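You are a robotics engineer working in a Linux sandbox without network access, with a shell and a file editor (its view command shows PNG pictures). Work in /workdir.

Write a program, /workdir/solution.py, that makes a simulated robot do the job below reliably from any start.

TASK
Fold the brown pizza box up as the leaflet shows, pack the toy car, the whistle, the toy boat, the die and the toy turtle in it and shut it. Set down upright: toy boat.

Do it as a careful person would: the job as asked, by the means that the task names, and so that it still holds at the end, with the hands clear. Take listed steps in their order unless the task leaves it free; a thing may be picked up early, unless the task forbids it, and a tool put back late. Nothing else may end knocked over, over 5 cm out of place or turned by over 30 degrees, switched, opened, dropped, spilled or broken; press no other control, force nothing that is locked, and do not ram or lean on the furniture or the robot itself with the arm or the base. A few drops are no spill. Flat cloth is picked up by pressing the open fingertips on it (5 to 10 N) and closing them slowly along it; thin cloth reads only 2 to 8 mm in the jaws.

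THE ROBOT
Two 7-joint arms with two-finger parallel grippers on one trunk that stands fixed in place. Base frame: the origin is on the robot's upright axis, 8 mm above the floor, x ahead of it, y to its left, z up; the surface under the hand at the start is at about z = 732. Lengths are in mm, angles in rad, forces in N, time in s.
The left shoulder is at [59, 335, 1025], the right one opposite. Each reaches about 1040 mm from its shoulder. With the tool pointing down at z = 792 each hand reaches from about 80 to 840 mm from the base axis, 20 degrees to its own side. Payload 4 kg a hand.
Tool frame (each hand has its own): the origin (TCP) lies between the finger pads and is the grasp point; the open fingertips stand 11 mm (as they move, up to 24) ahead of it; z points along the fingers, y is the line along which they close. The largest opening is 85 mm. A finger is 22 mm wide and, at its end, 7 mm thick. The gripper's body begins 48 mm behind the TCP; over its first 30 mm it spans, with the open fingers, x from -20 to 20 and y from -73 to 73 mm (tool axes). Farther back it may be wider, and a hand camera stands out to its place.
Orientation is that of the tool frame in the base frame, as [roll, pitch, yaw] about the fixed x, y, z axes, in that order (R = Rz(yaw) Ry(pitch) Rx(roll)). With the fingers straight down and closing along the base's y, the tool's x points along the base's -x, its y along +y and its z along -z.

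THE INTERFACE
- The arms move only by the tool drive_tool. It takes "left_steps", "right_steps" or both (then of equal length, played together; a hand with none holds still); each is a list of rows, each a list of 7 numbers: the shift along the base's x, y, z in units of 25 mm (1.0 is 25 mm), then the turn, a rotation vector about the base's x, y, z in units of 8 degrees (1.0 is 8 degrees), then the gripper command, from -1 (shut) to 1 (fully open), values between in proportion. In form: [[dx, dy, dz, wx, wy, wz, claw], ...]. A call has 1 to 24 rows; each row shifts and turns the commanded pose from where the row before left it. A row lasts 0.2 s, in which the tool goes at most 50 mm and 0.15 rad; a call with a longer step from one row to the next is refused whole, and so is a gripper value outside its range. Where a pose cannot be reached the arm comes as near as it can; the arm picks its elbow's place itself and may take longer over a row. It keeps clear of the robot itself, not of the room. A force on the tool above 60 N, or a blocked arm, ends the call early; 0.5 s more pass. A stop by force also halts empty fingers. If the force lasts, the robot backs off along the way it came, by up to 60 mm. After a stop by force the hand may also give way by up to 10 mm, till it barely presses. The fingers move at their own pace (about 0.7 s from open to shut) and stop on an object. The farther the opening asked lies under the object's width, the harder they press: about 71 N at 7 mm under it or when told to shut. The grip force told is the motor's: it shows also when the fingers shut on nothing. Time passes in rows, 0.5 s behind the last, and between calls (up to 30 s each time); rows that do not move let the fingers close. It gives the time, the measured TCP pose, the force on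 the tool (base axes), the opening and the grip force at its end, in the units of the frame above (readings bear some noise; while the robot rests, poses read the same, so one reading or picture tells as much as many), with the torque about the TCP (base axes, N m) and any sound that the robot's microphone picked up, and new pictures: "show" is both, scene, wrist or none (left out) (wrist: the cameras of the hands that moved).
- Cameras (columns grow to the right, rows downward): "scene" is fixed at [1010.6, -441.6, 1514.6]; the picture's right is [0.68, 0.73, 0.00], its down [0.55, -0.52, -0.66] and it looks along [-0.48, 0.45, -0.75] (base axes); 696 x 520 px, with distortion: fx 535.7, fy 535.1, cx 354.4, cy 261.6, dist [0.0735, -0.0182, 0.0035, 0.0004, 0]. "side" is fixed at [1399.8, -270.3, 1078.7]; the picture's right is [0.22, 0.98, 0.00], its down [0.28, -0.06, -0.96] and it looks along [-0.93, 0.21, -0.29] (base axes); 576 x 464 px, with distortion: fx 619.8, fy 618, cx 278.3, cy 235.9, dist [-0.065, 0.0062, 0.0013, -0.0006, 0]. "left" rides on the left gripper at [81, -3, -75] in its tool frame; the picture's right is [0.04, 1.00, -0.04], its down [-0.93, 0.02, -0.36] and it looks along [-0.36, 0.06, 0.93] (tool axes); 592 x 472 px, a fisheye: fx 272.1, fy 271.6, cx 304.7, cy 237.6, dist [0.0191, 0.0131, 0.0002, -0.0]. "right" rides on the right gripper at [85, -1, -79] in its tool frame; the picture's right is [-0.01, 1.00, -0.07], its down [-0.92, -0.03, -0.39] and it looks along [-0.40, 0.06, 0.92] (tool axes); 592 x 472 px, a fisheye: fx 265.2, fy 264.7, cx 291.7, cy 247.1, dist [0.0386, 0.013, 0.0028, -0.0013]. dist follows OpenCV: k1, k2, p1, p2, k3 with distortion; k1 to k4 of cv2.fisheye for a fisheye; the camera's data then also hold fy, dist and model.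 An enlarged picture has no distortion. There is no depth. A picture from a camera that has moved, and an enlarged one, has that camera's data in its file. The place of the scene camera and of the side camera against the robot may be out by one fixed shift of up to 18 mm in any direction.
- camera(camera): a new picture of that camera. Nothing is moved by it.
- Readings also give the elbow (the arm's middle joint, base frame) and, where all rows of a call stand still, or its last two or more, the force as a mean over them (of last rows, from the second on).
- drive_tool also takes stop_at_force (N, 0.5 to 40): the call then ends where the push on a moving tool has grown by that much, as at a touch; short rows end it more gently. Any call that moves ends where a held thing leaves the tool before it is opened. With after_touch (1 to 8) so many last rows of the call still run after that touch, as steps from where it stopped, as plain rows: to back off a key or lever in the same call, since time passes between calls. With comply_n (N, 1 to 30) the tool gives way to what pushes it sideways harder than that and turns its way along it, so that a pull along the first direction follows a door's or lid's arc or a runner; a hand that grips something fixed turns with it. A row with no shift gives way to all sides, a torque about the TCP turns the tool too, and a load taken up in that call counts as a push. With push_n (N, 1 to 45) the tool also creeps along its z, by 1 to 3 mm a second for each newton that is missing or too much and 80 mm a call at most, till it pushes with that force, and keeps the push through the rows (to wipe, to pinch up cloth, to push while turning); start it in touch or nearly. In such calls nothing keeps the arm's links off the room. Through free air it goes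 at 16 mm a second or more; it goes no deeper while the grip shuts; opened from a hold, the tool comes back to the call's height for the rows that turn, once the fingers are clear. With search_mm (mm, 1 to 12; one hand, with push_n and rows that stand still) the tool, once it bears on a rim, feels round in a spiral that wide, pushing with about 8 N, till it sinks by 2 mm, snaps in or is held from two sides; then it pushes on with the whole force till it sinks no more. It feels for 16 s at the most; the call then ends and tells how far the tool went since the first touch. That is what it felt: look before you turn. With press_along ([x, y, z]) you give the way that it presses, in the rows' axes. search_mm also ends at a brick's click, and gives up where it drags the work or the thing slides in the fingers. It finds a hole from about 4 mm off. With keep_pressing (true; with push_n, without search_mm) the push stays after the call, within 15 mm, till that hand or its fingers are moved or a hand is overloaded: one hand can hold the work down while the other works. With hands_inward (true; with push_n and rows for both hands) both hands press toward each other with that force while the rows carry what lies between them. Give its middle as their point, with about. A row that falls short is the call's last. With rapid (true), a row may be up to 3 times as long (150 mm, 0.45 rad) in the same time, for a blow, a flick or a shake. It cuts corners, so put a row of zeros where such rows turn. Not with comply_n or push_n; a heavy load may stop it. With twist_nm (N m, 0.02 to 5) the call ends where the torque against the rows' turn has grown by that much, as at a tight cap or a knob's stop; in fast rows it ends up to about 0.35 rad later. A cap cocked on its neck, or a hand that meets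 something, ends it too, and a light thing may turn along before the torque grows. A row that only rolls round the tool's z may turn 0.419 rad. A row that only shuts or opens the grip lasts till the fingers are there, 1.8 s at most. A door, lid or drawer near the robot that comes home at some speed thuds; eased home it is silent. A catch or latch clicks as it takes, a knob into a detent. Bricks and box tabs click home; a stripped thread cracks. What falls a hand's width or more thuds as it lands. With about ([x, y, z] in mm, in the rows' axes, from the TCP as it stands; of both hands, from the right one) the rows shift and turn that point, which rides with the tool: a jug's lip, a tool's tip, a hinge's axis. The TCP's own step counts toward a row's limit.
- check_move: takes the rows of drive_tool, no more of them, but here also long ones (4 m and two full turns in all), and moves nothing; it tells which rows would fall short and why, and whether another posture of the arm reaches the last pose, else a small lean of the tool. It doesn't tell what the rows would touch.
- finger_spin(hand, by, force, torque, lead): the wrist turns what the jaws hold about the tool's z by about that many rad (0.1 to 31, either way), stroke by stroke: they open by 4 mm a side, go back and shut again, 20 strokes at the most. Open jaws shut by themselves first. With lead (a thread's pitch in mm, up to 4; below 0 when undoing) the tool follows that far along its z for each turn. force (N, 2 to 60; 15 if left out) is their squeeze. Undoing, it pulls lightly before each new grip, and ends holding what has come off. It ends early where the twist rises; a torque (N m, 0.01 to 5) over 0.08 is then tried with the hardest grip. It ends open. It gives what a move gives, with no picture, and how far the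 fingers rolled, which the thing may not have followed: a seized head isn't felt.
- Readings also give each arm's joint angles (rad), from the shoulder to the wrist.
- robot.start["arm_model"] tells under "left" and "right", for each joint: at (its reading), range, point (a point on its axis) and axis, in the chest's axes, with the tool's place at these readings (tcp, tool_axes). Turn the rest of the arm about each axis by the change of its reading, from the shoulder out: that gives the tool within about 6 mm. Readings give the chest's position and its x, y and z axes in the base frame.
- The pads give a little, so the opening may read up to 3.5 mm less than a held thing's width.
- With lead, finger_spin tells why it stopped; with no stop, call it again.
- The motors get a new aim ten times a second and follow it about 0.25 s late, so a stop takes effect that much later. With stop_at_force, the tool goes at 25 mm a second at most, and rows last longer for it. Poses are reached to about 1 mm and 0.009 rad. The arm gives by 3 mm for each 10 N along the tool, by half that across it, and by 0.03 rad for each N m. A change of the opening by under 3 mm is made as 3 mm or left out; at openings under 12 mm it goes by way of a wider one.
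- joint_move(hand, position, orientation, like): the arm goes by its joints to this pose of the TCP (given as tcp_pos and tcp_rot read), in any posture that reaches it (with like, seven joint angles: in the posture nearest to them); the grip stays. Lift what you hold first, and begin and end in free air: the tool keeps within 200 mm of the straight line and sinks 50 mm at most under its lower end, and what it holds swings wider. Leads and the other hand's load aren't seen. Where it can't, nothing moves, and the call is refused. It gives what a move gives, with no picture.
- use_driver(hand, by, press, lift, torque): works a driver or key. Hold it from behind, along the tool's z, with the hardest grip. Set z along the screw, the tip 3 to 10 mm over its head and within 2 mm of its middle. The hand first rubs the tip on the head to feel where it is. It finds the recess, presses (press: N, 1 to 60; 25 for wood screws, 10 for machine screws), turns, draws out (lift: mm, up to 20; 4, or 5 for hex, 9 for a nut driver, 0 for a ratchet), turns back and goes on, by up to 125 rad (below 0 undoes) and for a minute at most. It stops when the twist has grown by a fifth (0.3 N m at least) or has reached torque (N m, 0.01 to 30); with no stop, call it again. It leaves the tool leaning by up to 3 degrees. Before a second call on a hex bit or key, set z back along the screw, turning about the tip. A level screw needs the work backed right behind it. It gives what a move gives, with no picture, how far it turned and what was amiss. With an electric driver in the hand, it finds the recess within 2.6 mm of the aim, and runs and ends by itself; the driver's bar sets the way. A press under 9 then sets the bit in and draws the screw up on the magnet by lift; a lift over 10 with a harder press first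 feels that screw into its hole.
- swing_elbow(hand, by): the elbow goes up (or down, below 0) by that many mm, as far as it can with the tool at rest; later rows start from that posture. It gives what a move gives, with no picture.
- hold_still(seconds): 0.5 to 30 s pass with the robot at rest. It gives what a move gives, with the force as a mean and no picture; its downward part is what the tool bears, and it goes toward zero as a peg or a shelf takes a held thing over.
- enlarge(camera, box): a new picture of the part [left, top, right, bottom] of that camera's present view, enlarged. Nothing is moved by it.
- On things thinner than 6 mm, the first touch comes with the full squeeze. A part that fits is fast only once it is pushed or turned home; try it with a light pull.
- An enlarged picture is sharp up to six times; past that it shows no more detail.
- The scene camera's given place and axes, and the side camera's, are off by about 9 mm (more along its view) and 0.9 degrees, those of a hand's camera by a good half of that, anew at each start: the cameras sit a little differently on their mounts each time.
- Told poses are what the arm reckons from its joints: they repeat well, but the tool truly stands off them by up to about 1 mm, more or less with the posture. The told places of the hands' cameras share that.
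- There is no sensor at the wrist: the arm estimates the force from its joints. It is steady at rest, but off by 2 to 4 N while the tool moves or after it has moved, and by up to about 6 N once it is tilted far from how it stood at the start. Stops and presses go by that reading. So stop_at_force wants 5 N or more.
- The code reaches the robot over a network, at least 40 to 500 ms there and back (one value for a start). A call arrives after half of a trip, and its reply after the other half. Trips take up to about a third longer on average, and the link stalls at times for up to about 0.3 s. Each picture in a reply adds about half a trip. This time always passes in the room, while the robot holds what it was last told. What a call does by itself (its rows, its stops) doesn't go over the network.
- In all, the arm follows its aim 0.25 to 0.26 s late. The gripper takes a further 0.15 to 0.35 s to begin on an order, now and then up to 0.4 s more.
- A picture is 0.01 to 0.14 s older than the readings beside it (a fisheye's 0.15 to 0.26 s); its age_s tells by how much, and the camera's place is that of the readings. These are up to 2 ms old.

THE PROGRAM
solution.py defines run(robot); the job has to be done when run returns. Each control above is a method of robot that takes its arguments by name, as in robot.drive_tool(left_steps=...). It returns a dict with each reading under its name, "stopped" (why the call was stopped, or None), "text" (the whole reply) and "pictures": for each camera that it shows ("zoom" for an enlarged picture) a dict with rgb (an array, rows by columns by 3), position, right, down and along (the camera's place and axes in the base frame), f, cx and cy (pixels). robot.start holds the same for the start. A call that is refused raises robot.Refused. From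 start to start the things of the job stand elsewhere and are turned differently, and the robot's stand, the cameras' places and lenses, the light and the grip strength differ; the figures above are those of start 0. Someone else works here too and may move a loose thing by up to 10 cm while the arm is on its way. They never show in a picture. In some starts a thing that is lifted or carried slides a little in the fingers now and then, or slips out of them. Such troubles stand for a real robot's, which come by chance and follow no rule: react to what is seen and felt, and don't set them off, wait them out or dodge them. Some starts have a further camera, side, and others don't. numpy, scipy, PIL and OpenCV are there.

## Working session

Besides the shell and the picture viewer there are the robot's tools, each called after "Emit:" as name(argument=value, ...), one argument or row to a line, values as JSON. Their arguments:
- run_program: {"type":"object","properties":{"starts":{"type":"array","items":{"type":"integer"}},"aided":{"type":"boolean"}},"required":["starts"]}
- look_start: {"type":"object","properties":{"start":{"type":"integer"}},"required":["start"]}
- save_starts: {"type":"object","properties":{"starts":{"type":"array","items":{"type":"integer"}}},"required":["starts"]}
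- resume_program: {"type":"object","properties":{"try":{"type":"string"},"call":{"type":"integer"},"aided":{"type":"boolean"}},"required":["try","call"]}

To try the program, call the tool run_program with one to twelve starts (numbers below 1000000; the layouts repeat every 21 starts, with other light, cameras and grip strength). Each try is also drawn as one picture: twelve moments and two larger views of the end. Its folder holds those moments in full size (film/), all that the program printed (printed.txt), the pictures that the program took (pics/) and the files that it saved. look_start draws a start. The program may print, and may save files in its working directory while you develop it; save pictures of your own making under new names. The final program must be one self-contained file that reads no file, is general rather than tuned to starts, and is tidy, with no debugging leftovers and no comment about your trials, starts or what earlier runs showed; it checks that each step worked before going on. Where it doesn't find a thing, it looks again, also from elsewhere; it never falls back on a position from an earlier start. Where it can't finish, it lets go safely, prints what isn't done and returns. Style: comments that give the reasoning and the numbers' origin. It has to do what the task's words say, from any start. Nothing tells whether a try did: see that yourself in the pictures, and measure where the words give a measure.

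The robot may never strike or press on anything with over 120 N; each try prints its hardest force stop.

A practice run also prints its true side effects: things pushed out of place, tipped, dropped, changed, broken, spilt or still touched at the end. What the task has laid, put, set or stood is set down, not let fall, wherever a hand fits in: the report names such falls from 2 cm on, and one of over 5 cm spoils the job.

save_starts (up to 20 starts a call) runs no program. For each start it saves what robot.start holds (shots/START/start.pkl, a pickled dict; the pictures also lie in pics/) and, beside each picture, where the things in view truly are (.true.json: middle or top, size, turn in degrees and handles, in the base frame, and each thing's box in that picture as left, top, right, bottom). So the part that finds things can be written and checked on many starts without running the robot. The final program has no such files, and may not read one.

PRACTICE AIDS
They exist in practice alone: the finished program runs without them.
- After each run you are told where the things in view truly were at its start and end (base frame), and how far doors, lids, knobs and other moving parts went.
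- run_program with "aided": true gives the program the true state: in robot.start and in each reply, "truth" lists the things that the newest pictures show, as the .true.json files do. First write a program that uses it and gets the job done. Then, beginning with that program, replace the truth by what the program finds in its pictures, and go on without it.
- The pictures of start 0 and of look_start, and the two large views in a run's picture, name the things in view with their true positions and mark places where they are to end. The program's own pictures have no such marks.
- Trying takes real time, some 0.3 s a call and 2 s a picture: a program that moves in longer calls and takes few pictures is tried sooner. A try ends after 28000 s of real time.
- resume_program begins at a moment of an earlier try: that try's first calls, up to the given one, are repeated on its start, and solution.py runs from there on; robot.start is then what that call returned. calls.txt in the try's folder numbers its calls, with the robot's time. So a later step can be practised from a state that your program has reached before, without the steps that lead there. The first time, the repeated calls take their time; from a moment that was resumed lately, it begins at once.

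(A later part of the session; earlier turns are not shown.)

```bash
cd /workdir && sed -n 451,900p dev/src/e_job.py
```

```text
            down, under, up, over, _ = self.start(hand, from_flat, (0, 15, -15, 24, -25))
            arms.follow(hand, down[1:])
            arms.follow('left', tipped[1:], carrying=True)
            arms.follow(hand, under, step=10)
            arms.follow('left', tipped[-2::-1], carrying=True)
            arms.follow(hand, up, step=10)
            self.eyes.look({'front': 88})
            if self.box.folds['front'] < 60:
                raise Failed('the front wall has not come up')
        arms.clicks = 0
        self.box.folds.update(rim=30, inner=72)
        arms.follow(hand, over, step=5)
        arms.follow(hand, together, step=4)
        arms.follow(hand, [finger_at(FRONT, 8)])
        self.pinch(hand, 7, 12, 'both layers of the front wall')
        self.draw_back(hand, 30)
        arms.follow(hand, [finger_at(FRONT, 78), finger_at(FRONT, 52)])
        for depth in (10, 16, 22):   # 17 to 37 N on the wall's top
            if arms.clicks < 2:
                arms.follow(hand, [finger_at(FRONT, 45 - depth)], step=4)
        arms.follow(hand, [finger_at(FRONT, 95)], step=12)
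        self.let_go('left')

    def front_stands(self):
        """Tabs that have not clicked home let the wall spring back to half its angles."""
        if self.arms.clicks < 2:
            self.eyes.look({'front': 50})
            if self.box.folds['front'] < 84 or not self.again:
                return False
        folds = self.box.folds
        self.box.folds = folds | LOCKED
        self.eyes.look({'front': 90})
        stands = self.box.folds['front'] > 75
        self.box.folds = folds | LOCKED if stands else folds
        return stands

    def fold_front(self):
        self.repeat(self.front_stands, self.roll_front)

    # --- Back wall, flap and wings ------------------------------------------------------

    def along_lid(self, rise):
        return towards(self.box.y, Z, rise)

    def under_lid(self, hand, rise, lean, camera, reach=130, opening=85):
        """The pose that bears the straight lid, risen so far, on one finger under its wing's
        edge. The other finger is then in front of it, ready to pinch."""
        side, out = self.own_side(hand)
        (c, s), (lean_c, lean_s) = cos_sin(rise), cos_sin(lean)
        x = np.interp(lean, (25, 35), (106, 100))
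        below = ((110 - x) * lean_c + FINGER) / lean_s
        return (self.box(side * x, HALF + reach * c + 1.5 * s - opening / 2, 1.5 + reach * s - below),
                leaned(upright(camera * out), out, lean), opening)

    def lifting_legs(self, hand, first, lean, camera):
        """Legs that come in beside the lid, go under it where it has risen to the first angle,
        and raise it upright. A low lid is taken farther out, to stay above the toys."""
        out = self.own_side(hand)[1]
        up = [self.under_lid(hand, rise, lean, camera, np.interp(rise, (30, 70), (160, 130)))
              for rise in np.linspace(first, 92, 10)]
        return [[shifted(up[0], 28 * out + z * Z) for z in (60, 0)], up[:1], up[1:]]

    def hold_front(self, hand, x=50, leans=(25, 15, 35)):
        """Take over the hold on the front wall, leaning out of the other hand's way."""
        def route(lean, camera):
            box, (side, out) = self.box, self.own_side(hand)
            axes = leaned(upright(camera * out), out, lean)
            return [[(box(side * x, FRONT, z), axes, 36)] for z in (80, 10 + lean / 2)]

        if hand not in self.holds:
            _, down = self.approach(self.start, hand, route, leans, (1, -1), crowded=True)
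            self.arms.follow(hand, down, step=20)
            self.pinch(hand, 7, 12, 'the front wall')
            self.holds[hand] = 'front', down[0]
        self.let_go(OTHER[hand])

    def work_place(self):
        """Where to stand the box for the rest: near where it is and clear of the toys, far enough
        out for the arms to work on the lid, and near enough to reach the front wall."""
        box = self.box
        toys = np.reshape([toy.foot for toy in self.eyes.toys.values() if not box.over_base(toy.foot)], (-1, 3))
        best = 590 - abs(box.origin[1] + 80) / 5

        def cost(place):
            gaps = np.linalg.norm(np.maximum(0, abs(toys - place)[:, :2] - 83), axis=1)
            return (abs(place[0] - best) + abs(place[1] - box.origin[1] + 10) / 2
                    + 5 * np.maximum(0, 55 - gaps).sum())

        return min((vec(best + x, box.origin[1] + y, box.origin[2])
                    for x in range(-60, 11, 10) for y in (0, -10, -20, -30)), key=cost)

    def turn_round(self):
        """Lift the box by its front wall and turn its lid towards the robot: the arms do not
        reach over a lid that stands on the far side. It turns clockwise, away from the leaflet,
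        with the lid tipped up to clear the toys. Returns the way that sets it down."""
        self.park('left')
        if self.place is None:
            self.eyes.find_toys(TOYS)
            self.place = Box(self.work_place(), 90)
        place = self.place.origin

        def route(first_pitch, swerve):
            box = self.box
            spin = (90 - box.yaw + 270) % 360 - 270
            grip = box(-40, FRONT, 22), leaned(upright(-box.x), -box.x, 25), 36

            def at(part, lift):
                middle = box.origin + (place - box.origin) * part - swerve * np.sin(np.pi * part) * (X + Y / 2)
                return self.carried(grip, middle + 32 * lift * Z, box.yaw + spin * part,
                                    lift * (first_pitch + (8 - first_pitch) * part), -HALF)

            return [[shifted(grip, 60 * Z)], [grip],
                    [at(0, 0.3), at(0, 0.7)] + [at(part, 1) for part in np.linspace(0, 1, 3 + int(abs(spin) / 7))],
                    [at(1, lift) for lift in (0.7, 0.4, 0.2, 0.1, 0)]]

        _, down, around, set_down = self.approach(
            self.start, 'right', route, (8, 3), (0, 40, 80, 120, 160), crowded=True)
        self.arms.follow('right', down, step=20)
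        self.pinch('right', 7, 12, 'the front wall')
        self.holds['right'] = 'front', down[0]
        self.arms.follow('right', around, step=20, carrying=True)
        self.eyes.move_box(self.box, Box(place, 90, self.box.folds))
        return set_down

    def bring_back(self):
        """Stand the box at the work place again, if it has been moved off it."""
        if self.box.shift_to(self.place) > 35:
            self.clear_hands()
            self.arms.follow('right', self.turn_round(), carrying=True)
            self.let_go('right')

    def fold_flap(self, hand):
        """Raise the lid, which folds the back wall; then pinch the flap and twist it over. The
        lid is lowered meanwhile, so that the wrist need not turn so far. A lid that is still flat
        is laid on the finger, as the box is set down from its turn."""
        set_down = None
        if self.box.folds['back'] < 33:
            set_down = self.turn_round()
            self.box.folds['back'] = 25
        else:
            self.bring_back()
            self.hold_front(OTHER[hand], 40)
        arms, box, (side, out) = self.arms, self.box, self.own_side(hand)

        def route(lean, lowest, camera):
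            def on_flap(rise, fold, opening=0):
                along = self.along_lid(rise + fold)
                return (box(side * 25, HALF, 1.5) + (WALL + LID) * self.along_lid(rise) + 15 * along,
                        coming_from(towards(along, out, 20), camera * out), opening)

            legs = self.lifting_legs(hand, 25 if set_down else 30, lean, camera)
            axes = legs[1][0][1]
            onto = ([self.under_lid(hand, 90, lean, camera, opening=gap) for gap in (70, 55, 40, 30, 20)]
                    + [(box(side * x, HALF - 8.5, z), axes, 20) for x, z in ((90, 160), (62, 188), (48, 206))]
                    + [shifted(on_flap(90, 0, gap), -box.y * (gap - 3) / 2) for gap in (20, 12, 6)])
            free = on_flap(50, 70, 50)
            return legs + [onto, [on_flap(90, 0)],
                           [on_flap(90 + (lowest - 90) * part, 125 * part) for part in np.linspace(0.07, 1, 14)],
                           [on_flap(lowest + (50 - lowest) * part ** 2, 125 - 55 * part) for part in np.linspace(0.2, 1, 6)]
                           + [free, free, shifted(free, -50 * free[1][:, 2])]]

        beside, under, up, onto, grip, twist, away = self.start(hand, route, (38, 31, 25), (40, 30, 20), (-1, 1))
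        arms.follow(hand, beside[1:])
        arms.follow(hand, under, step=10)
        if set_down:
            arms.follow(OTHER[hand], set_down, carrying=True)
        arms.follow(hand, up, step=15)
        arms.follow(hand, onto + grip, step=12)
        self.pinch(hand, 1, 6, 'the flap')
        arms.follow(hand, twist, step=15)
        arms.wait(10)
        arms.follow(hand, away, step=20)
        box.folds['back'] = 38

    def twist_wing(self, hand):
        """Raise the lid, pinch a wing and twist it in. The finger inside stops it near 120
        degrees, which leaves it about half folded."""
        self.bring_back()
        self.hold_front(OTHER[hand])
        arms, box, (side, out) = self.arms, self.box, self.own_side(hand)

        def route(lean, lowest, camera):
            def on_wing(rise, fold, opening=0):
                along = towards(out, self.along_lid(rise + 90), fold)
                return (box(side * WING, HALF, 1.5) + 122 * self.along_lid(rise) + 19 * along,
                        coming_from(towards(self.along_lid(rise), along, 45), camera * along), opening)

            free = on_wing(52, 58, 30)
            return self.lifting_legs(hand, min(32, box.folds['back'] - 8), lean, camera) + [
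                [shifted(on_wing(90, 0, gap), -box.y * (gap - 3) / 2) for gap in (85, 70, 55, 40, 30, 20, 12, 6)],
                [on_wing(90, 0)],
                [on_wing(90 + (lowest - 90) * part, 118 * part) for part in np.linspace(0.07, 1, 14)],
                [on_wing(lowest + (52 - lowest) * part, 118 - 60 * part) for part in np.linspace(0.15, 1, 7)]
                + [free, free, shifted(free, -55 * free[1][:, 2])]]

        beside, under, up, onto, grip, twist, away = self.start(hand, route, (35, 25), (60, 45), (-1, 1))
        for way, step in ((beside[1:], 40), (under, 10), (up, 15), (onto + grip, 12)):
            arms.follow(hand, way, step)
        self.pinch(hand, 1, 6, 'a wing')
        arms.follow(hand, twist, step=15)
        arms.follow(hand, away, step=20)

    def pinch_wing(self, hand):
        """Raise the lid on one finger and squeeze the half folded wing nearly flat on it with the
        other. Only a wing that then rests square goes inside the side when the lid shuts."""
        self.bring_back()
        self.hold_front(OTHER[hand])
        box, (side, out) = self.box, self.own_side(hand)
        top = 173 if box.folds['wing', side] > 70 else 167

        def route(last_lean, camera):
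            def fork(rise, fold):
                (c, s), (rise_c, rise_s) = cos_sin(fold), cos_sin(rise)
                x = np.interp(fold, (50, 120), (60, 54))
                behind = box(side * x, HALF + 2 + 190 * rise_c, (WALL + LID) * rise_s - 36)
                span = out * (WING + 24 * c + 1.5 * s - x) + box.y * (1.5 * c - 24 * s - 2)
                way = side * unit(np.cross(Z, span))
                axes = leaned(upright(camera * way), way, np.interp(fold, (50, 165), (rise / 6 - 3, last_lean)))
                return behind + span / 2 + FINGER * camera * axes[:, 0], axes, np.linalg.norm(span)

            up = [fork(rise, 50) for rise in np.linspace(min(40, box.folds['back'] - 4), 90, 8)]
            up = [shifted(up[0], 50 * out + 40 * Z), shifted(up[0], 40 * out)] + up
            squeeze = [fork(90, fold) for fold in np.linspace(60, top, 9)]
            return [up, squeeze, [opened(pose, pose[2] + 4) for pose in (up + squeeze)[::-1]]]

        up, squeeze, away = self.start(hand, route, (35, 25), (1, -1))
        self.arms.follow(hand, up[1:], step=15)
        self.arms.follow(hand, squeeze, step=5)
        self.arms.wait(5)
        self.arms.follow(hand, away, step=20)

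    def fold_lid(self):
        self.fold('flap', 68, 54, self.fold_flap, 'left')
        for hand in HANDS:
            wing = 'wing', self.own_side(hand)[0]
            self.fold(wing, 58, 44, self.twist_wing, hand)
            self.fold(wing, 90, 82, self.pinch_wing, hand)
        self.let_go('left')

    # --- Packing ------------------------------------------------------------------------

    def grasps(self, hand, toy):
        """Routes that take a toy, the most upright first, each with how awkward it is. The hand
        leans about the line it closes along, so the pads stay flat on the toy; where that does not
        bring a far toy within reach, it is taken by its ends, or with a little lean to the side.
        Only holds with which the toy can also be set down in the box are given."""
        home = unit((self.arms.chains[hand].shoulder - toy.foot) * (1, 1, 0))
        things = self.things(toy.name)
        choices = itertools.product((0, 10, -10, 20, -20, 28, -28, 36, -36, 44, -44), (1, 0), (0, 7, 14), (1, -1))
        for cost, lean, across, sideways, camera in sorted(
                (abs(c[0]) + 2 * (toy.size[c[1]] - toy.size[1]) + 3 * c[2], *c) for c in choices):
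            closing = turn(Z, toy.yaw)[:, across]
            closing = closing * np.sign(closing @ home)
            along = np.cross(Z, closing)
            axes = leaned(leaned(upright(camera * along), along, lean), closing, sideways)
            width = toy.size[across]
            height = 3 + FINGER * abs(axes[2, 0]) + (width / 2 + 14) * abs(axes[2, 1])
            grip = toy.foot + height * Z + 9 * axes[:, 2] * (1, 1, 0), axes, width + 18
            above = shifted(grip, 35 * Z - 35 * axes[:, 2])
            if self.arms.fits(hand, [above, grip], things) and any(self.settings(hand, toy, grip, width)):
                yield cost, [[above], [shifted(grip, -18 * axes[:, 2]), grip],
                             [opened(pose, width) for pose in (shifted(grip, 12 * Z), above)]]

    def places(self, toy):
        """Free places for a toy in the box, as (foot, turn from how it stands now). Long toys go
        in the corners and the die between them. The corners lie 12 mm inside the wings and the
        back wall, and 15 mm behind the flap, which is bent inwards as it goes in."""
        box = self.box
        others = [(box.local(other.foot)[:2], other.half_extent(box.yaw))
                  for other in self.eyes.toys.values() if other.name != toy.name]
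        spins = [wrapped(box.yaw + quarter - toy.yaw) for quarter in (0, 90, 180, 270)]
        cells = ([(0, 0), (0, 1), (0, -1), (1, 0), (-1, 0), (0.5, 0), (-0.5, 0)] if toy.name == 'die'
                 else list(itertools.product((1, -1), (1, -1))))
        for reach, spin in itertools.product(((64, 61), (54, 61), (64, 53), (44, 61)), sorted(spins, key=abs)):
            half = toy.half_extent(box.yaw - spin)
            for cell in cells:
                place = vec(0, 7) + cell * (reach - half)
                if all((abs(place - at) - half - extent).max() > 5 for at, extent in others):
                    yield box(*place, CARD), spin

    def settings(self, hand, toy, grip, width):
        """Routes that set a held toy down in the box, as level as it stood on the table."""
        things = self.things(toy.name)
        for foot, spin in self.places(toy):
            about = turn(Z, spin)
            there = foot + 0.5 * Z + about @ (grip[0] - toy.foot), about @ grip[1], width
            free = opened(there, width + 9)
            if self.arms.fits(hand, [shifted(free, 62 * Z), free], things):
                yield [[shifted(there, 62 * Z)], [shifted(there, 12 * Z)], [there], [free, shifted(free, 62 * Z)]]

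    def take_toy(self, name):
        """Pick a toy up, with a last look from right above it. Gives the hand, and the toy as it stood."""
        arms = self.arms
        self.find_toys([name])
        for _ in range(3):
            toy = self.eyes.toys[name]
            hand = min(HANDS[::-1], key=lambda either: next(self.grasps(either, toy), [np.inf])[0])
            self.park(OTHER[hand])
            log('   plan grasp', name[-4:], hand, next(self.grasps(hand, toy), [np.inf])[0], 'score 20 cpu 0')  #DEV
            routes = (legs for _, legs in self.grasps(hand, toy))
            _, down, up = arms.prepare(hand, routes, self.things(name), touching=False)
            if self.eyes.find_toys([name]):
                raise Failed(f'the {name} is gone')
            if toy.shift_to(self.eyes.toys[name]) < 5:
                break
        arms.follow(hand, down, step=15)
        self.pinch(hand, 8, 58, 'the ' + name)
        del self.eyes.toys[name]
        self.holds[hand] = name, (arms.tip(hand), arms.pose(hand)[1], arms.opening(hand))
        arms.follow(hand, up, step=20, carrying=True)
        return hand, toy

    def pack_toy(self, name):
        self.bring_back()
        arms, (hand, toy) = self.arms, self.take_toy(name)
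        grip = self.holds[hand][1]
        _, low, there, away = self.approach(lambda: arms.prepare(
            hand, self.settings(hand, toy, grip, grip[2]), self.things(), touching=False, carrying=True))
        if arms.opening(hand) < 4:
            raise Failed(f'the {name} has slipped out')
        arms.follow(hand, low, step=20, carrying=True)
        arms.follow(hand, there, step=4, carrying=True)
        del self.holds[hand]
        arms.grip(hand, away[0][2])
        arms.follow(hand, away[1:], step=20)
        about = there[0][1] @ grip[1].T
        self.eyes.toys[name] = Toy(name, there[0][0] - about @ (grip[0] - toy.foot),
                                   toy.yaw + np.degrees(np.arctan2(about[1, 0], about[0, 0])))

    def packed(self, name):
        """Whether a toy is seen in the box, clear of where wings and flap go in, and the boat
        upright: its funnel is 24 mm up, and half that when it lies on its side."""
        self.eyes.look()
        self.find_toys([name])
        toy = self.eyes.toys[name]
        reach = abs(self.box.local(toy.foot)[:2] - (0, 7)) + toy.half_extent(self.box.yaw)
        log('   packed', name, reach, self.eyes.funnel() if name == 'toy boat' else '')  #DEV
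        return (reach < (74, 72)).all() and (name != 'toy boat' or self.eyes.funnel()[2] > 18)

    def pack(self, name):
        self.repeat(lambda: self.packed(name), self.pack_toy, name)

    # --- Shutting -----------------------------------------------------------------------

    def back_up(self, hand):
        """Stand the open fingers behind the back wall: the push on the flap would slide the box."""
        box = self.box

        def route(lean, camera):
            axes = leaned(upright(camera * box.y), box.y, lean)
            down = (self.own_side(hand)[0] * 110, 170, 110), (0, 150, 70), (0, 112, 20)
            return [[(box(*tip), axes, 70) for tip in down], [(box(0, 93, 20), axes, 70)]]

        down, against = self.start(hand, route, (15, 22), (1, -1))
        self.arms.follow(hand, down[1:])
        self.arms.follow(hand, against, step=6)

    def tuck_lid(self):
        """Swing the lid over and tuck its flap in.

        The left hand holds the front wall by its end till the right one has the lid between a
        finger on its top and a finger on the flap: under one finger alone, the box shoots off.
        The flap rests some 20 degrees open and would land on the front wall, so that second
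        finger bends it inwards while it goes in.
        """
        arms, hand = self.arms, 'right'
        self.bring_back()
        self.park(hand)
        self.hold_front('left', 52, (40, 34))
        self.eyes.look()
        box, (side, out) = self.box, self.own_side(hand)

        def on_lid(x, slope, reach, above=1.5):
            c, s = cos_sin(slope)
            return box(side * x, HALF - reach * c + above * s, 1.5 + WALL + reach * s + above * c)

        def route(lean, camera):
            def astride(slope, flap, opening=None):
                c, s = cos_sin(flap)
                top = on_lid(10, slope, 92)
                span = on_lid(10, slope, LID + 20 * c + 1.5 * s, 1.5 * c - 20 * s) - top
                opening = np.linalg.norm(span) if opening is None else opening
                axes = coming_from(towards(np.cross(unit(span), box.x), out, 20), camera * out)
                return top + unit(span) * opening / 2 - FINGER * camera * axes[:, 0], axes, opening

            pusher = leaned(upright(camera * out), out, lean)
            up = [(box(side * 70, HALF + 135 * c + 9, 1.5 + 135 * s - 20 * c), pusher, 0)
                  for c, s in map(cos_sin, np.linspace(28, 90, 7))]
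            over = [(on_lid(70, slope, 92, 10), pusher, 0) for slope in np.linspace(80, 25, 7)]
            return [[shifted(up[0], 50 * out + 40 * Z), shifted(up[0], 40 * out)] + up + over[:3],
                    over[3:] + [astride(30, 0, 0), astride(30, 0, 84), astride(30, 60, 84), astride(30, 74)],
                    [astride(slope, 74) for slope in (24, 18)],
                    [astride(18, flap) for flap in (80, 90, 100, 112)] + [astride(slope, 112) for slope in (15, 12, 9)],
                    [astride(slope, flap, 82) for slope, flap in ((9, 50), (6, 20), (0, 0), (-1.5, -3))]]

        up, over, lower, tuck, press = self.start(hand, route, (45, 35), (-1, 1), crowded=True)
        arms.follow(hand, up[1:], step=15)
        arms.follow(hand, over, step=7)
        self.let_go('left')
        arms.follow(hand, lower, step=6)
        box.folds.update(back=90, lid=72)
        self.back_up('left')
        arms.follow(hand, tuck, step=3)
        arms.follow(hand, press, step=3)
        arms.shift(hand, 60 * Z, step=20)
        arms.shift('left', 20 * box.y, step=10)
        arms.shift('left', 70 * Z)
        box.folds.update(back=88, lid=92, flap=86)
        for hand in HANDS:
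            self.park(hand)

    def is_shut(self):
        """A flap or wing that has missed its way lies on a wall, and so holds the lid up."""
        self.eyes.look({'back': self.box.folds['back'], 'lid': self.box.folds['lid']})
        return self.box.folds['back'] > 80 and self.box.folds['back'] + self.box.folds['lid'] > 175

    def shut(self):
        self.repeat(self.is_shut, self.tuck_lid)


def run(robot):
    job = Job(robot)
    steps = [('finding the box and the toys', job.find_work),
             ('folding the sides up', job.fold_sides),
             ('folding the ears in', job.fold_ears),
             ('locking the front wall', job.fold_front),
             ('folding back wall, flap and wings', job.fold_lid),
             *((f'packing the {name}', job.pack, name) for name in TOYS),
             ('shutting the lid', job.shut)]
    for number, (_, step, *how) in enumerate(steps):
        if number < FIRST: continue  #DEV
        try:
            step(*how)
        except job.troubles as trouble:
            print(f'Stopped, as {trouble}. Not done:', '; '.join(what for what, *_ in steps[number:]))
            with contextlib.suppress(*job.troubles):
                job.clear_hands()
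            return
```

```bash
cd /workdir && cat dev/debug.py && cat dev/ed.py && cat show.sh && ls runs | tail -8 && cat dev/main.py
```

```text
# ======================= DEV ONLY =======================
import builtins, sys, pickle, traceback, time
np.set_printoptions(precision=1, suppress=True, linewidth=200)
def log(*a):
    with open('log.txt','a') as f: builtins.print(*a,file=f)
TRUE={'front wall':'front','wall top':'rim','inner wall':'inner','back wall':'back','lid':'lid','lid flap':'flap'}
for _w,_s in (('right',1),('left',-1)):
    for _n in ('side','front ear','back ear','lid wing'): TRUE[_w+' '+_n]=(_n.replace('lid ',''),_s)
def short(k): return k[:2] if isinstance(k,str) else ''.join(w[0] for w in k[0].split())+'+-'[k[1]<0]
def truth(r):
    t=r.get('truth') or []
    if isinstance(t,dict): t=t['things']
    return {x['name'].replace('brown pizza box ',''):x for x in t}
def angles(r):
    T=truth(r); b=T.get('brown pizza box')
    return (f"box{[round(v) for v in b['centre']]} {b['yaw']:.0f} t{b['tilt']} " if b else '')+' '.join(f"{short(k)}={T[n]['now']:.0f}" for n,k in TRUE.items() if n in T and abs(T[n]['now'])>0.6)
def caller():
    f=sys._getframe(2)
    names=[]
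    while f:
        if isinstance(f.f_locals.get('self'),Job) and f.f_code.co_name!='fold' and not f.f_code.co_name.startswith(('start','<','repeat','approach','done')): names.append(f.f_code.co_name)
        f=f.f_back
    return '<'.join(names[:2])
_take=Arms.take
def take(s,reply):
    _take(s,reply)
    extra=[l for l in reply['text'].split('\n') if l and not l.startswith(('left_','right_','chest','clock','left joints','right joints','truth','stops so far','hardest press'))]
    if extra: log('   !',' | '.join(extra)[:260])
Arms.take=take
_play=Arms.play
def play(s,hand,rows,*a,**k):
    try: return _play(s,hand,rows,*a,**k)
    finally:
        B=JOB.eyes.box
        if B is not None: log(f"  [{s.robot.n}] {caller()}",hand[0],B.local(s.tip(hand)),'err',(s.tip(hand)-s.pose(hand)[0])@B.axes,'F',s.force(hand)@B.axes,'oF',(s.force(OTHER[hand])@B.axes).round(),'g',s.opening(hand),s.joints(hand) if s.robot.fake else angles(s.reading))
        if any(n in caller() for n in SNAP): zoom(JOB.eyes)
Arms.play=play
_prepare=Arms.prepare
def parts(s,hand,q,rows,things):
    ch=s.chains[hand]; oth=s.balls(OTHER[hand]); W={}
    def put(n,v,i):
        if v<W.get(n,(20,))[0]: W[n]=(round(v),i)
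    for i,(p,R,g) in enumerate(rows):
        if q is None:
            re_=np.linalg.norm(p-WRIST*R[:,2]-ch.shoulder); b=p+HAND_BALLS[:,:3]@R.T
            put('far',735-re_,i); put('near',re_-243,i); d=s.leaflet.distance(b)-HAND_BALLS[:,3]; put('leaf%d'%d.argmin(),d.min(),i)
            if things: put('fing',2.5*things.distance(p+finger_points(g)@R.T).min(),i); d=things.distance(b)-HAND_BALLS[:,3]; d[:2]=99; put('ball%d'%d.argmin(),2.5*d.min(),i)
        else:
            q,m=ch.step(q,p,R); b=ch.balls(q); j=np.minimum(q-ch.limits[:,0],ch.limits[:,1]-q).argmin()+1; put('j%d'%j,m,i)
            if m<-30: break
            d=np.linalg.norm(b[:,None]-oth,axis=2)-RADII-RADII[:,None]; put('oth%d/%d'%np.unravel_index(d.argmin(),d.shape),d.min(),i)
            d=s.leaflet.distance(b)-RADII; put('leaf%d'%d.argmin(),d.min(),i); put('elb',(b[-1,2]-1050)/4,i)
    return min([v[0] for v in W.values()]+[20]),' '.join(f'{n}={v[0]}@{v[1]}' for n,v in sorted(W.items(),key=lambda x:x[1])[:3])+f' /{len(rows)}'
def why(s,hand,routes,things,touching=True,carrying=False):
    ch=s.chains[hand]; q=s.joints(hand); sw=[[]]+list(filter(None,(ch.swing(q,j) for j in (0,.4,-.4,.8,-.8)))); out=[]
    for i,legs in enumerate(routes):
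        first,*rest=itertools.chain(*legs); work=rows_along(first,[first]+rest,60 if touching else 15,.25); m,t=parts(s,hand,None,work,None if touching else things)
        if m<-20: out.append((m,f'why {i} work {t}')); continue
        best=(-999,'')
        for rows,_,_ in s.travels(hand,first,things):
            m2,t2=parts(s,hand,None,rows,things); m3,t3=max(parts(s,hand,([q]+w)[-1],rows+work,None) for w in sw)
            out.append((min(m,m2,m3)-(100 if 'j7=-' in t3 else 0)+m3/1000,f'why {i} work {t} travel {t2} arm {t3}'))
    for m,t in sorted(out,reverse=True)[:2]: log('      ',t)
def prepare(s,hand,routes,*a,**k):
    t=time.process_time(); routes,copy=itertools.tee(routes)
    try: r=_prepare(s,hand,routes,*a,**k)
    except Failed as e:
        log('   plan FAILED',caller(),hand,e)
        if 'clear way' in str(e): why(s,hand,list(copy),*a,**k)
        raise
    log('   plan',caller(),hand,'score %.0f rank %d rows %d swing %d'%s.score,'cpu %.1f'%(time.process_time()-t)); return r
Arms.prepare=prepare
class Counted:
    def __init__(s,r): s.r=r; s.n=0; s.start=r.start; s.Refused=r.Refused; s.fake=type(r).__name__=='Fake'
    def __getattr__(s,name):
        f=getattr(s.r,name)
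        def g(**k): s.n+=1; return f(**k)
        return g
def zoom(E): return E.close_up(E.box(0,60,30),290)
def trace(e): return ' > '.join(f'{f.name}:{f.lineno}' for f in traceback.extract_tb(e.__traceback__) if f.name not in('prepare','start','play','repeat'))
FIRST=0; SEEN={}; PICS={}
_picture=Eyes.picture
def picture(s,camera,reply=None):
    reply=reply or s.robot.camera(camera=camera); SEEN.update(truth(reply)); p=dict(*reply['pictures'].values()); p['png']=cv2.imencode('.png',p.pop('rgb'))[1]; PICS[camera]=p
    return _picture(s,camera,reply)
Eyes.picture=picture
def watched(name,tag,report):
    f=getattr(Eyes,name)
    def g(s,*a):
        SEEN.clear(); PICS.clear(); before=s.box and dict(origin=s.box.origin.copy(),yaw=s.box.yaw,folds=dict(s.box.folds),toys={n:(t.foot,t.yaw) for n,t in s.toys.items()},mounts=dict(s.mounts),foot=s.leaflet_foot); r='FAILED'; t=time.process_time()
        try: r=f(s,*a); return r
        finally:
            if PICS: pickle.dump(dict(tag=tag,args=[list(x) if x is TOYS else x for x in a],pics=PICS,truth=SEEN,reading={k:v for k,v in s.arms.reading.items() if k not in('pictures','truth')},**(before or {})),open(f'look{s.robot.n:03d}.pkl','wb'))
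            log(tag.upper(),s.robot.n,'%.0fs'%s.arms.reading['clock'],'cpu%.0f'%(time.process_time()-t),report(s,r,*a) if s.box else '', r if isinstance(r,str) else '')
            if s.calibrated: save_state()
    setattr(Eyes,name,g)
def box_report(s,r,expect=()):
    B=s.box; o=f"{B.origin} {wrapped(B.yaw):.1f} ag{np.round(np.array(getattr(s,'scores',0))*100)}"; b=SEEN.get('brown pizza box'); T={k:SEEN[n]['now'] for n,k in TRUE.items() if n in SEEN}
    if b: o+=f" err{(B.origin-b['centre'])[:2]} {wrapped(B.yaw-b['yaw']):.1f}"
    if isinstance(expect,(dict,tuple)): o+=''.join(f" {short(k)}={B.folds[k]:.0f}"+(f"/{T[k]:.0f}" if k in T else '') for k in PANELS if k in expect or k=='back' and B.folds[k])
    return o
def toy_report(s,r,names=TOYS):
    o=''
    for n in names:
        if n in s.toys:
            t=s.toys[n]; o+=f" {n[-4:]}{t.foot[:2].round()} {t.yaw:.0f}"; m=90 if n=='die' else 180
            if n in SEEN: o+=f" err{(t.foot-SEEN[n]['centre'])[:2].round()} {(t.yaw-SEEN[n]['yaw']+m/2)%m-m/2:.0f} t{SEEN[n]['tilt']}"
    return o+(f' s{s.scores:.2f}' if np.ndim(s.scores)==0 else '')+(f' MISSING {r}' if r else '')
for _n,_t,_r in (('first_look','first',box_report),('keep_view','view',box_report),('calibrate','cal',lambda s,r,*a:box_report(s,r,0)+toy_report(s,0)),('look','look',box_report),('find_toys','toys',toy_report),('funnel','funnel',lambda s,r:r)): watched(_n,_t,_r)
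class TrueEyes(Eyes):
    """for the kinematic stand-in only"""
    def first_look(s):
        T=truth(s.robot.start); b=T['brown pizza box']; s.box=Box([*b['centre'][:2],b['foot_top_z'][0]],b['yaw'])
        key=min(LAYOUTS,key=lambda k:np.hypot(k[0]-b['centre'][0],k[1]-b['centre'][1])); L=dict(LAYOUTS[key]); L.update(T)
        l=L['box leaflet']; s.leaflet_foot=vec(*l['centre'][:2],s.box.origin[2])-96*turn(Z,l['yaw'])[:,1]; s.leaflet=leaflet_block(s.leaflet_foot,l['yaw'])
        for n in TOYS: s.toys[n]=Toy(n,vec(*L[n]['centre'][:2],s.box.origin[2]),L[n]['yaw'])
    def keep_view(s,hand): pass
    def calibrate(s,table=None): s.calibrated=bool(table)
    def look(s,expect={}): s.box.folds.update(expect)
    def find_toys(s,names): return [n for n in names if n not in s.toys]
    def funnel(s): return vec(0,0,24)
def save_state():
    E=JOB.eyes; d={k:v for k,v in vars(E).items() if k not in('robot','arms','box','toys','views','last','whole_scene')}; W=E.whole_scene
    pickle.dump(dict(eyes=d,scene=({k:v for k,v in W.data.items() if k!='rgb'},W.robot.shape),box=(E.box.origin,E.box.yaw,E.box.folds),toys={n:(t.foot,t.yaw) for n,t in E.toys.items()},told=JOB.arms.told,model=MODEL,holds=JOB.holds,place=JOB.place and JOB.place.origin,clicks=JOB.arms.clicks),open(f'state{JOB.arms.robot.n:03d}.pkl','wb'))
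SNAP=()
_init=Job.__init__
def init(s,robot):
    global JOB; JOB=s; _init(s,robot)
Job.__init__=init
def resumed(robot):
    st=pickle.loads(STATE); robot.start['arm_model']=st['model']; robot.n=STATE_N
    global MODEL; MODEL=st['model']
    J=Job(robot); vars(J.eyes).update(st['eyes']); J.eyes.box=Box(*st['box']); J.eyes.toys={n:Toy(n,*v) for n,v in st['toys'].items()}
    J.eyes.whole_scene=Picture('scene',dict(st['scene'][0],rgb=np.zeros((*st['scene'][1],3),np.uint8)),J.arms,J.eyes.mounts); J.holds=st['holds']; J.arms.clicks=st['clicks']
    if st['place'] is not None: J.place=Box(st['place'],90)
    J.arms.told=st['told']; J.arms.leaflet=Blocks([J.eyes.leaflet]); return J
main=_run=run
def go_on(J,first):
    global FIRST,Job; FIRST=first; cls=Job; cls.__new__=lambda *a:J; cls.__init__=lambda *a:None; _run(J.arms.robot)
def run(robot):
    global MODEL; MODEL=robot.start.get('arm_model'); robot=Counted(robot)
    try: main(robot)
    except Failed as e:
        if robot.fake: raise
        log('STUCK',e,' > '.join(f'{f.name}:{f.lineno}' for f in traceback.extract_tb(e.__traceback__))); zoom(JOB.eyes)
def stepwise():
    _f=Arms.follow
    def follow(s,hand,way,step=40,**how):
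        r=False
        for p in way: r=_f(s,hand,[p],step,**how)
        return r
    Arms.follow=follow
"""tiny helper: sub(file, old, new); func(file, name, newtext) replaces a def (any indent)"""
import re
def P(f): return f if f.startswith('/') else '/workdir/dev/'+({'a':'src/a_head.py','b':'src/b_box.py','c':'src/c_arms.py','d':'src/d_eyes.py','e':'src/e_job.py'}.get(f,f))
def sub(f,old,new,n=1):
    s=open(P(f)).read(); assert s.count(old)==n,(s.count(old),old); open(P(f),'w').write(s.replace(old,new))
def func(f,name,new):
    s=open(P(f)).read(); m=list(re.finditer(r'^( *)def '+name+r'\(.*\n(?:(?:\1 .*)?\n)*',s,re.M)); assert len(m)==1,(name,len(m)); m=m[0]
    tail=len(m.group(0))-len(m.group(0).rstrip('\n'))
    open(P(f),'w').write(s[:m.start()]+(new.strip('\n')+'\n'*tail if new.strip() else '')+s[m.end():])
#!/bin/bash
# show.sh [cols] [scale] [pattern]: print the last run and tile its pictures
rm -f v/m1.png; d=$(ls -d runs/* | sort -V | tail -1); echo $d; cut -c1-220 $(find $d -name log.txt); tail -1 $d/calls.txt
python3 tools_montage.py v/m1.png ${1:-3} ${2:-0.7} $(ls $d/pics/*${3:-zoom}.png) 2>/dev/null
031_start6
032_start2
033_start2
034_start0
034_start12
034_start14
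035_start12
036_start12
```

```bash
cd /workdir && cat dev/data.py && cat dev/t5.py && cat dev/fake.py
```

```text
import pickle,glob,cv2,numpy as np
def load(f):
    d=pickle.load(open(f,'rb'))
    for p in d['pics'].values():
        p['rgb']=cv2.imdecode(p.pop('png'),1)
    return d
def looks(run,tag=None):
    for f in sorted(glob.glob(f'/workdir/runs/{run}/look*.pkl')):
        d=load(f); d['n']=int(f[-7:-4])
        if tag is None or d['tag']==tag: yield d
def tile(ims,cols,w,out):
    h=int(w*0.78); T=[cv2.resize(i,(w,h),interpolation=cv2.INTER_AREA) for i in ims]
    T+=[np.zeros_like(T[0])]*(-len(T)%cols)
    cv2.imwrite('/workdir/v/'+out,np.vstack([np.hstack(T[i:i+cols]) for i in range(0,len(T),cols)])[:,:,::-1])
import json
def source(files='abcd'):
    ns={}
    for f in sorted(glob.glob('/workdir/dev/src/*.py')):
        if f.split('/')[-1][0] in files: exec(compile(open(f).read(),f,'exec'),ns)
    return ns
def start(i):
    import os
    f=f'/workdir/shots/{i}/start.pkl'; s=pickle.load(open(f,'rb')); T={}
    for c in s['pictures']: T.update({t['name']:t for t in json.load(open(f'/workdir/shots/{i}/pics/000_{c}.true.json'))['things']})
    s['T']=T; return s
class Stub:
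    def __init__(s,st): s.start=st
np.set_printoptions(precision=1,suppress=True,linewidth=200)
def overlay(P,box=None,ns=None):
    im=P.data['rgb'].copy(); cv2.drawContours(im,cv2.findContours(P.robot,cv2.RETR_LIST,cv2.CHAIN_APPROX_NONE)[0],-1,(0,255,255),1)
    if box is not None:
        v=P.shows(box)
        for u in P.project(ns['box_edges'](box.frames(),P.eye)[0][v]): cv2.circle(im,tuple((u*8).round().astype(int).tolist()),8,(0,0,255),-1,cv2.LINE_AA,3)
    return im
from data import *
import sys,time,os
ns=source(); globals().update(ns)
TRUE={'front wall':'front','wall top':'rim','inner wall':'inner','back wall':'back','lid':'lid','lid flap':'flap'}
for _w,_s in (('right',1),('left',-1)):
    for _n in ('side','front ear','back ear','lid wing'): TRUE[_w+' '+_n]=(_n.replace('lid ',''),_s)
def short(k): return k[:2] if isinstance(k,str) else ''.join(w[0] for w in k[0].split())+'+-'[k[1]<0]
class R(Stub):
    def camera(s,camera): return dict(pictures={camera:s.pics[camera]})
    def enlarge(s,camera,box): return dict(pictures={'zoom':s.pics.get('scene',s.start['pictures']['scene'])})
    def hold_still(s,seconds): return s.reading
def calibrated(run):
    st=start(int(run.split('start')[1])); r=R(st); r.pics=st['pictures']; arms=Arms(r); b=st['T']['brown pizza box']; E=Eyes(r,arms); E.first_look(); r.reading=dict(st,text=''); E.keep_view('scene'); out=run
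    for k,d in enumerate(looks(run,'view')):
        r.pics,r.reading=d['pics'],d['reading']; E.keep_view(*d['pics'])
        if k: E.calibrate(b['foot_top_z'][0] if k==2 else None); out+=f"\n cal {E.box.origin-[*b['centre'][:2],b['foot_top_z'][0]]} {E.box.yaw-b['yaw']:.1f} {np.round(np.array(E.scores)*100)}"
    return E,r,out
def one(run):
    E,r,out=calibrated(run); s=1 if E.box.x[1]<0 else -1; ims=[]
    X=[{},{('side',s):86},{},{('side',-s):86},{('back ear',-s):88,('front ear',-s):84},{('back ear',s):88,('front ear',s):84},{('side',-s):90},
       dict(front=90),dict(back=42,flap=70),{('wing',1):58},{('wing',1):88},{('wing',-1):58},{('wing',-1):88},{},{},dict(back=88,lid=92)]
    L=list(looks(run,'look'))
    if 'start12' in run: X=X[:7]
    for k,(d,x) in enumerate(zip(L,X)):
        r.pics,r.reading=d['pics'],d['reading']; T=d['truth']; b=T['brown pizza box']
        if np.linalg.norm(d['origin']-E.box.origin)>8 or abs(wrapped(d['yaw']-E.box.yaw))>4: E.box=Box(d['origin'],d['yaw'],E.box.folds)
        if 'front' in x: E.box.folds.update({'rim':84,'inner':96}|{(n,s):90 for n in ('side','front ear') for s in (1,-1)})
        if 'lid' in x: E.box.folds['flap']=86
        if os.environ.get('J'): rs=np.random.RandomState(k); E.box=Box(E.box.origin+turn(Z,rs.choice([E.box.yaw,E.box.yaw+90,rs.rand()*360]))[:,0]*rs.uniform(-100,100),E.box.yaw+rs.choice([0,0,20]),E.box.folds)
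        t=time.time()
        try: E.look(x)
        except Failed as e: out+=str(e)
        out+=f"\n {d['n']} {(E.box.origin-b['centre'])[:2]} {wrapped(E.box.yaw-b['yaw']):.1f} {np.round(np.array(E.scores)*100).astype(int)} {time.time()-t:.0f}s "+' '.join(f"{short(k)}={E.box.folds[k]:.0f}/{T[n]['now']:.0f}" if n in T else f"{short(k)}={E.box.folds[k]:.0f}" for n,k in TRUE.items() if k in x or n in T and abs(T[n]['now']-E.box.folds[k])>4)
        if run==RUNS[0]: ims.append(overlay(E.last[0],E.box,ns))
    if ims: tile(ims[1::2],4,450,'m1.png')
    return out
RUNS=sys.argv[1:] or ['033_start2','034_start0','034_start14','034_start12']
if __name__=='__main__':
    from multiprocessing import Pool
    with Pool(2) as p:
        for t in p.imap(one,RUNS): print(t)
"""kinematic stand-in: python3 dev/fake.py [-v] starts...  runs solution.py without physics"""
import sys,pickle,runpy,os,traceback,copy,numpy as np
from scipy.spatial.transform import Rotation as Rot
sys.path.insert(0,'/workdir/dev')
import lib3
class Fake:
    class Refused(Exception): pass
    def __init__(s,i):
        import json
        s.start=pickle.load(open(f'/workdir/shots/{i}/start.pkl','rb')); T={}
        for j,c in [(j,c) for j in ((i+21)%42,i) for c in ('scene','side','left','right')]:
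            f=f'/workdir/shots/{j}/pics/000_{c}.true.json'
            if os.path.exists(f): T.update({t['name']:t for t in json.load(open(f))['things']})
        T.setdefault('box leaflet',dict(name='box leaflet',centre=[600,165,870],yaw=0))
        s.start['truth']=list(T.values()); s.d=dict(s.start); s.calls=0; s.held=0
        s.ch={h:lib3.Chain(s.start['arm_model'][h],s.d['chest position'],s.d['chest axes']) for h in lib3.HANDS}
    def reply(s,t,text=''):
        s.calls+=1; s.d.update(clock=s.d['clock']+t+0.3,text=text,stopped=None); return dict(s.d)
    def drive_tool(s,left_steps=None,right_steps=None,**kw):
        text=''
        for h,rows in (('left',left_steps),('right',right_steps)):
            if not rows: continue
            n=len(rows); assert n<=24
            p=np.array(s.d[h+'_tcp_pos']); R=lib3.rpy(s.d[h+'_tcp_rot']); q=np.array(s.d[h+'_joint angles'])
            for r in np.array(rows):
                assert np.linalg.norm(r[:3])<=2.0001 and np.linalg.norm(r[3:6])*np.radians(8)<=0.1501,r
                p=p+25*r[:3]; R=Rot.from_rotvec(r[3:6]*np.radians(8)).as_matrix()@R
                q,m=s.ch[h].step(q,p,R)
                if m<0: text='out of reach'
            s.d.update({h+'_tcp_pos':p.tolist(),h+'_tcp_rot':Rot.from_matrix(R).as_euler('xyz').tolist(),h+'_joint angles':q.tolist(),h+'_opening':(r[6]+1)*42.5 or s.held})
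            if r[6]>-1: s.held=0
        for h in lib3.HANDS: s.d[h+'_contact_force']=[0,0,30]
        r=s.reply(0.2*n+0.5,text)
        if 'stop_at_force' in kw: r['stopped']='force'
        return r
    def joint_move(s,hand,position,orientation,like):
        s.d[hand+'_joint angles']=like; return s.reply(0.7)
    def hold_still(s,seconds): return s.reply(seconds)
    def camera(s,camera): return s.reply(0)
    def enlarge(s,camera,box): return s.reply(0)
def one(i):
    os.makedirs(f'/tmp/fake{i}',exist_ok=True); os.chdir(f'/tmp/fake{i}'); open('log.txt','w').close(); r=Fake(i); err='ok'
    try:
        ns={'print':lambda *a:open('log.txt','a').write('why STOPPED\n')}; exec(compile(open('/workdir/solution.py').read(),'solution.py','exec'),ns)
        def pinch(self,hand,lo,hi,what):
            w=self.arms.opening(hand)-20; self.arms.grip(hand,0)
            self.arms.clicks+=2
            if hi>30: self.arms.reading[hand+'_opening']=r.held=w
        ns['Job'].pinch=pinch; ns['run'](r)
    except Exception as e:
        tb=traceback.extract_tb(e.__traceback__); err=repr(e)+' '+' > '.join(f'{f.name}:{f.lineno}' for f in tb[3:] if f.name not in('prepare','start','play'))
    L=[l.strip() for l in open('log.txt') if ' plan' in l]; err+=''.join(['\n    '+l.strip() for l in open('log.txt') if l.strip().startswith(('RETRY','why'))][:3])
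    import re
    low=[' '.join(l.split()[1:5]).replace(' score','') for l in L if 'FAILED' in l or float(re.search(r'score (\S+)',l).group(1))<9]
    cpu=sum(float(l.split()[-1]) for l in L if 'cpu' in l)
    return f"{i} {r.d['clock']:.0f}s {r.calls} calls cpu {cpu:.0f} {err} | {'; '.join(low)}"+('\n'+'\n'.join(L) if '-v' in sys.argv else '')
if __name__=='__main__':
    from multiprocessing import Pool
    S=[int(a) for a in sys.argv[1:] if a[0]!='-'] or range(21)
    with Pool(2) as p:
        for t in p.imap(one,S): print(t,flush=True)
```

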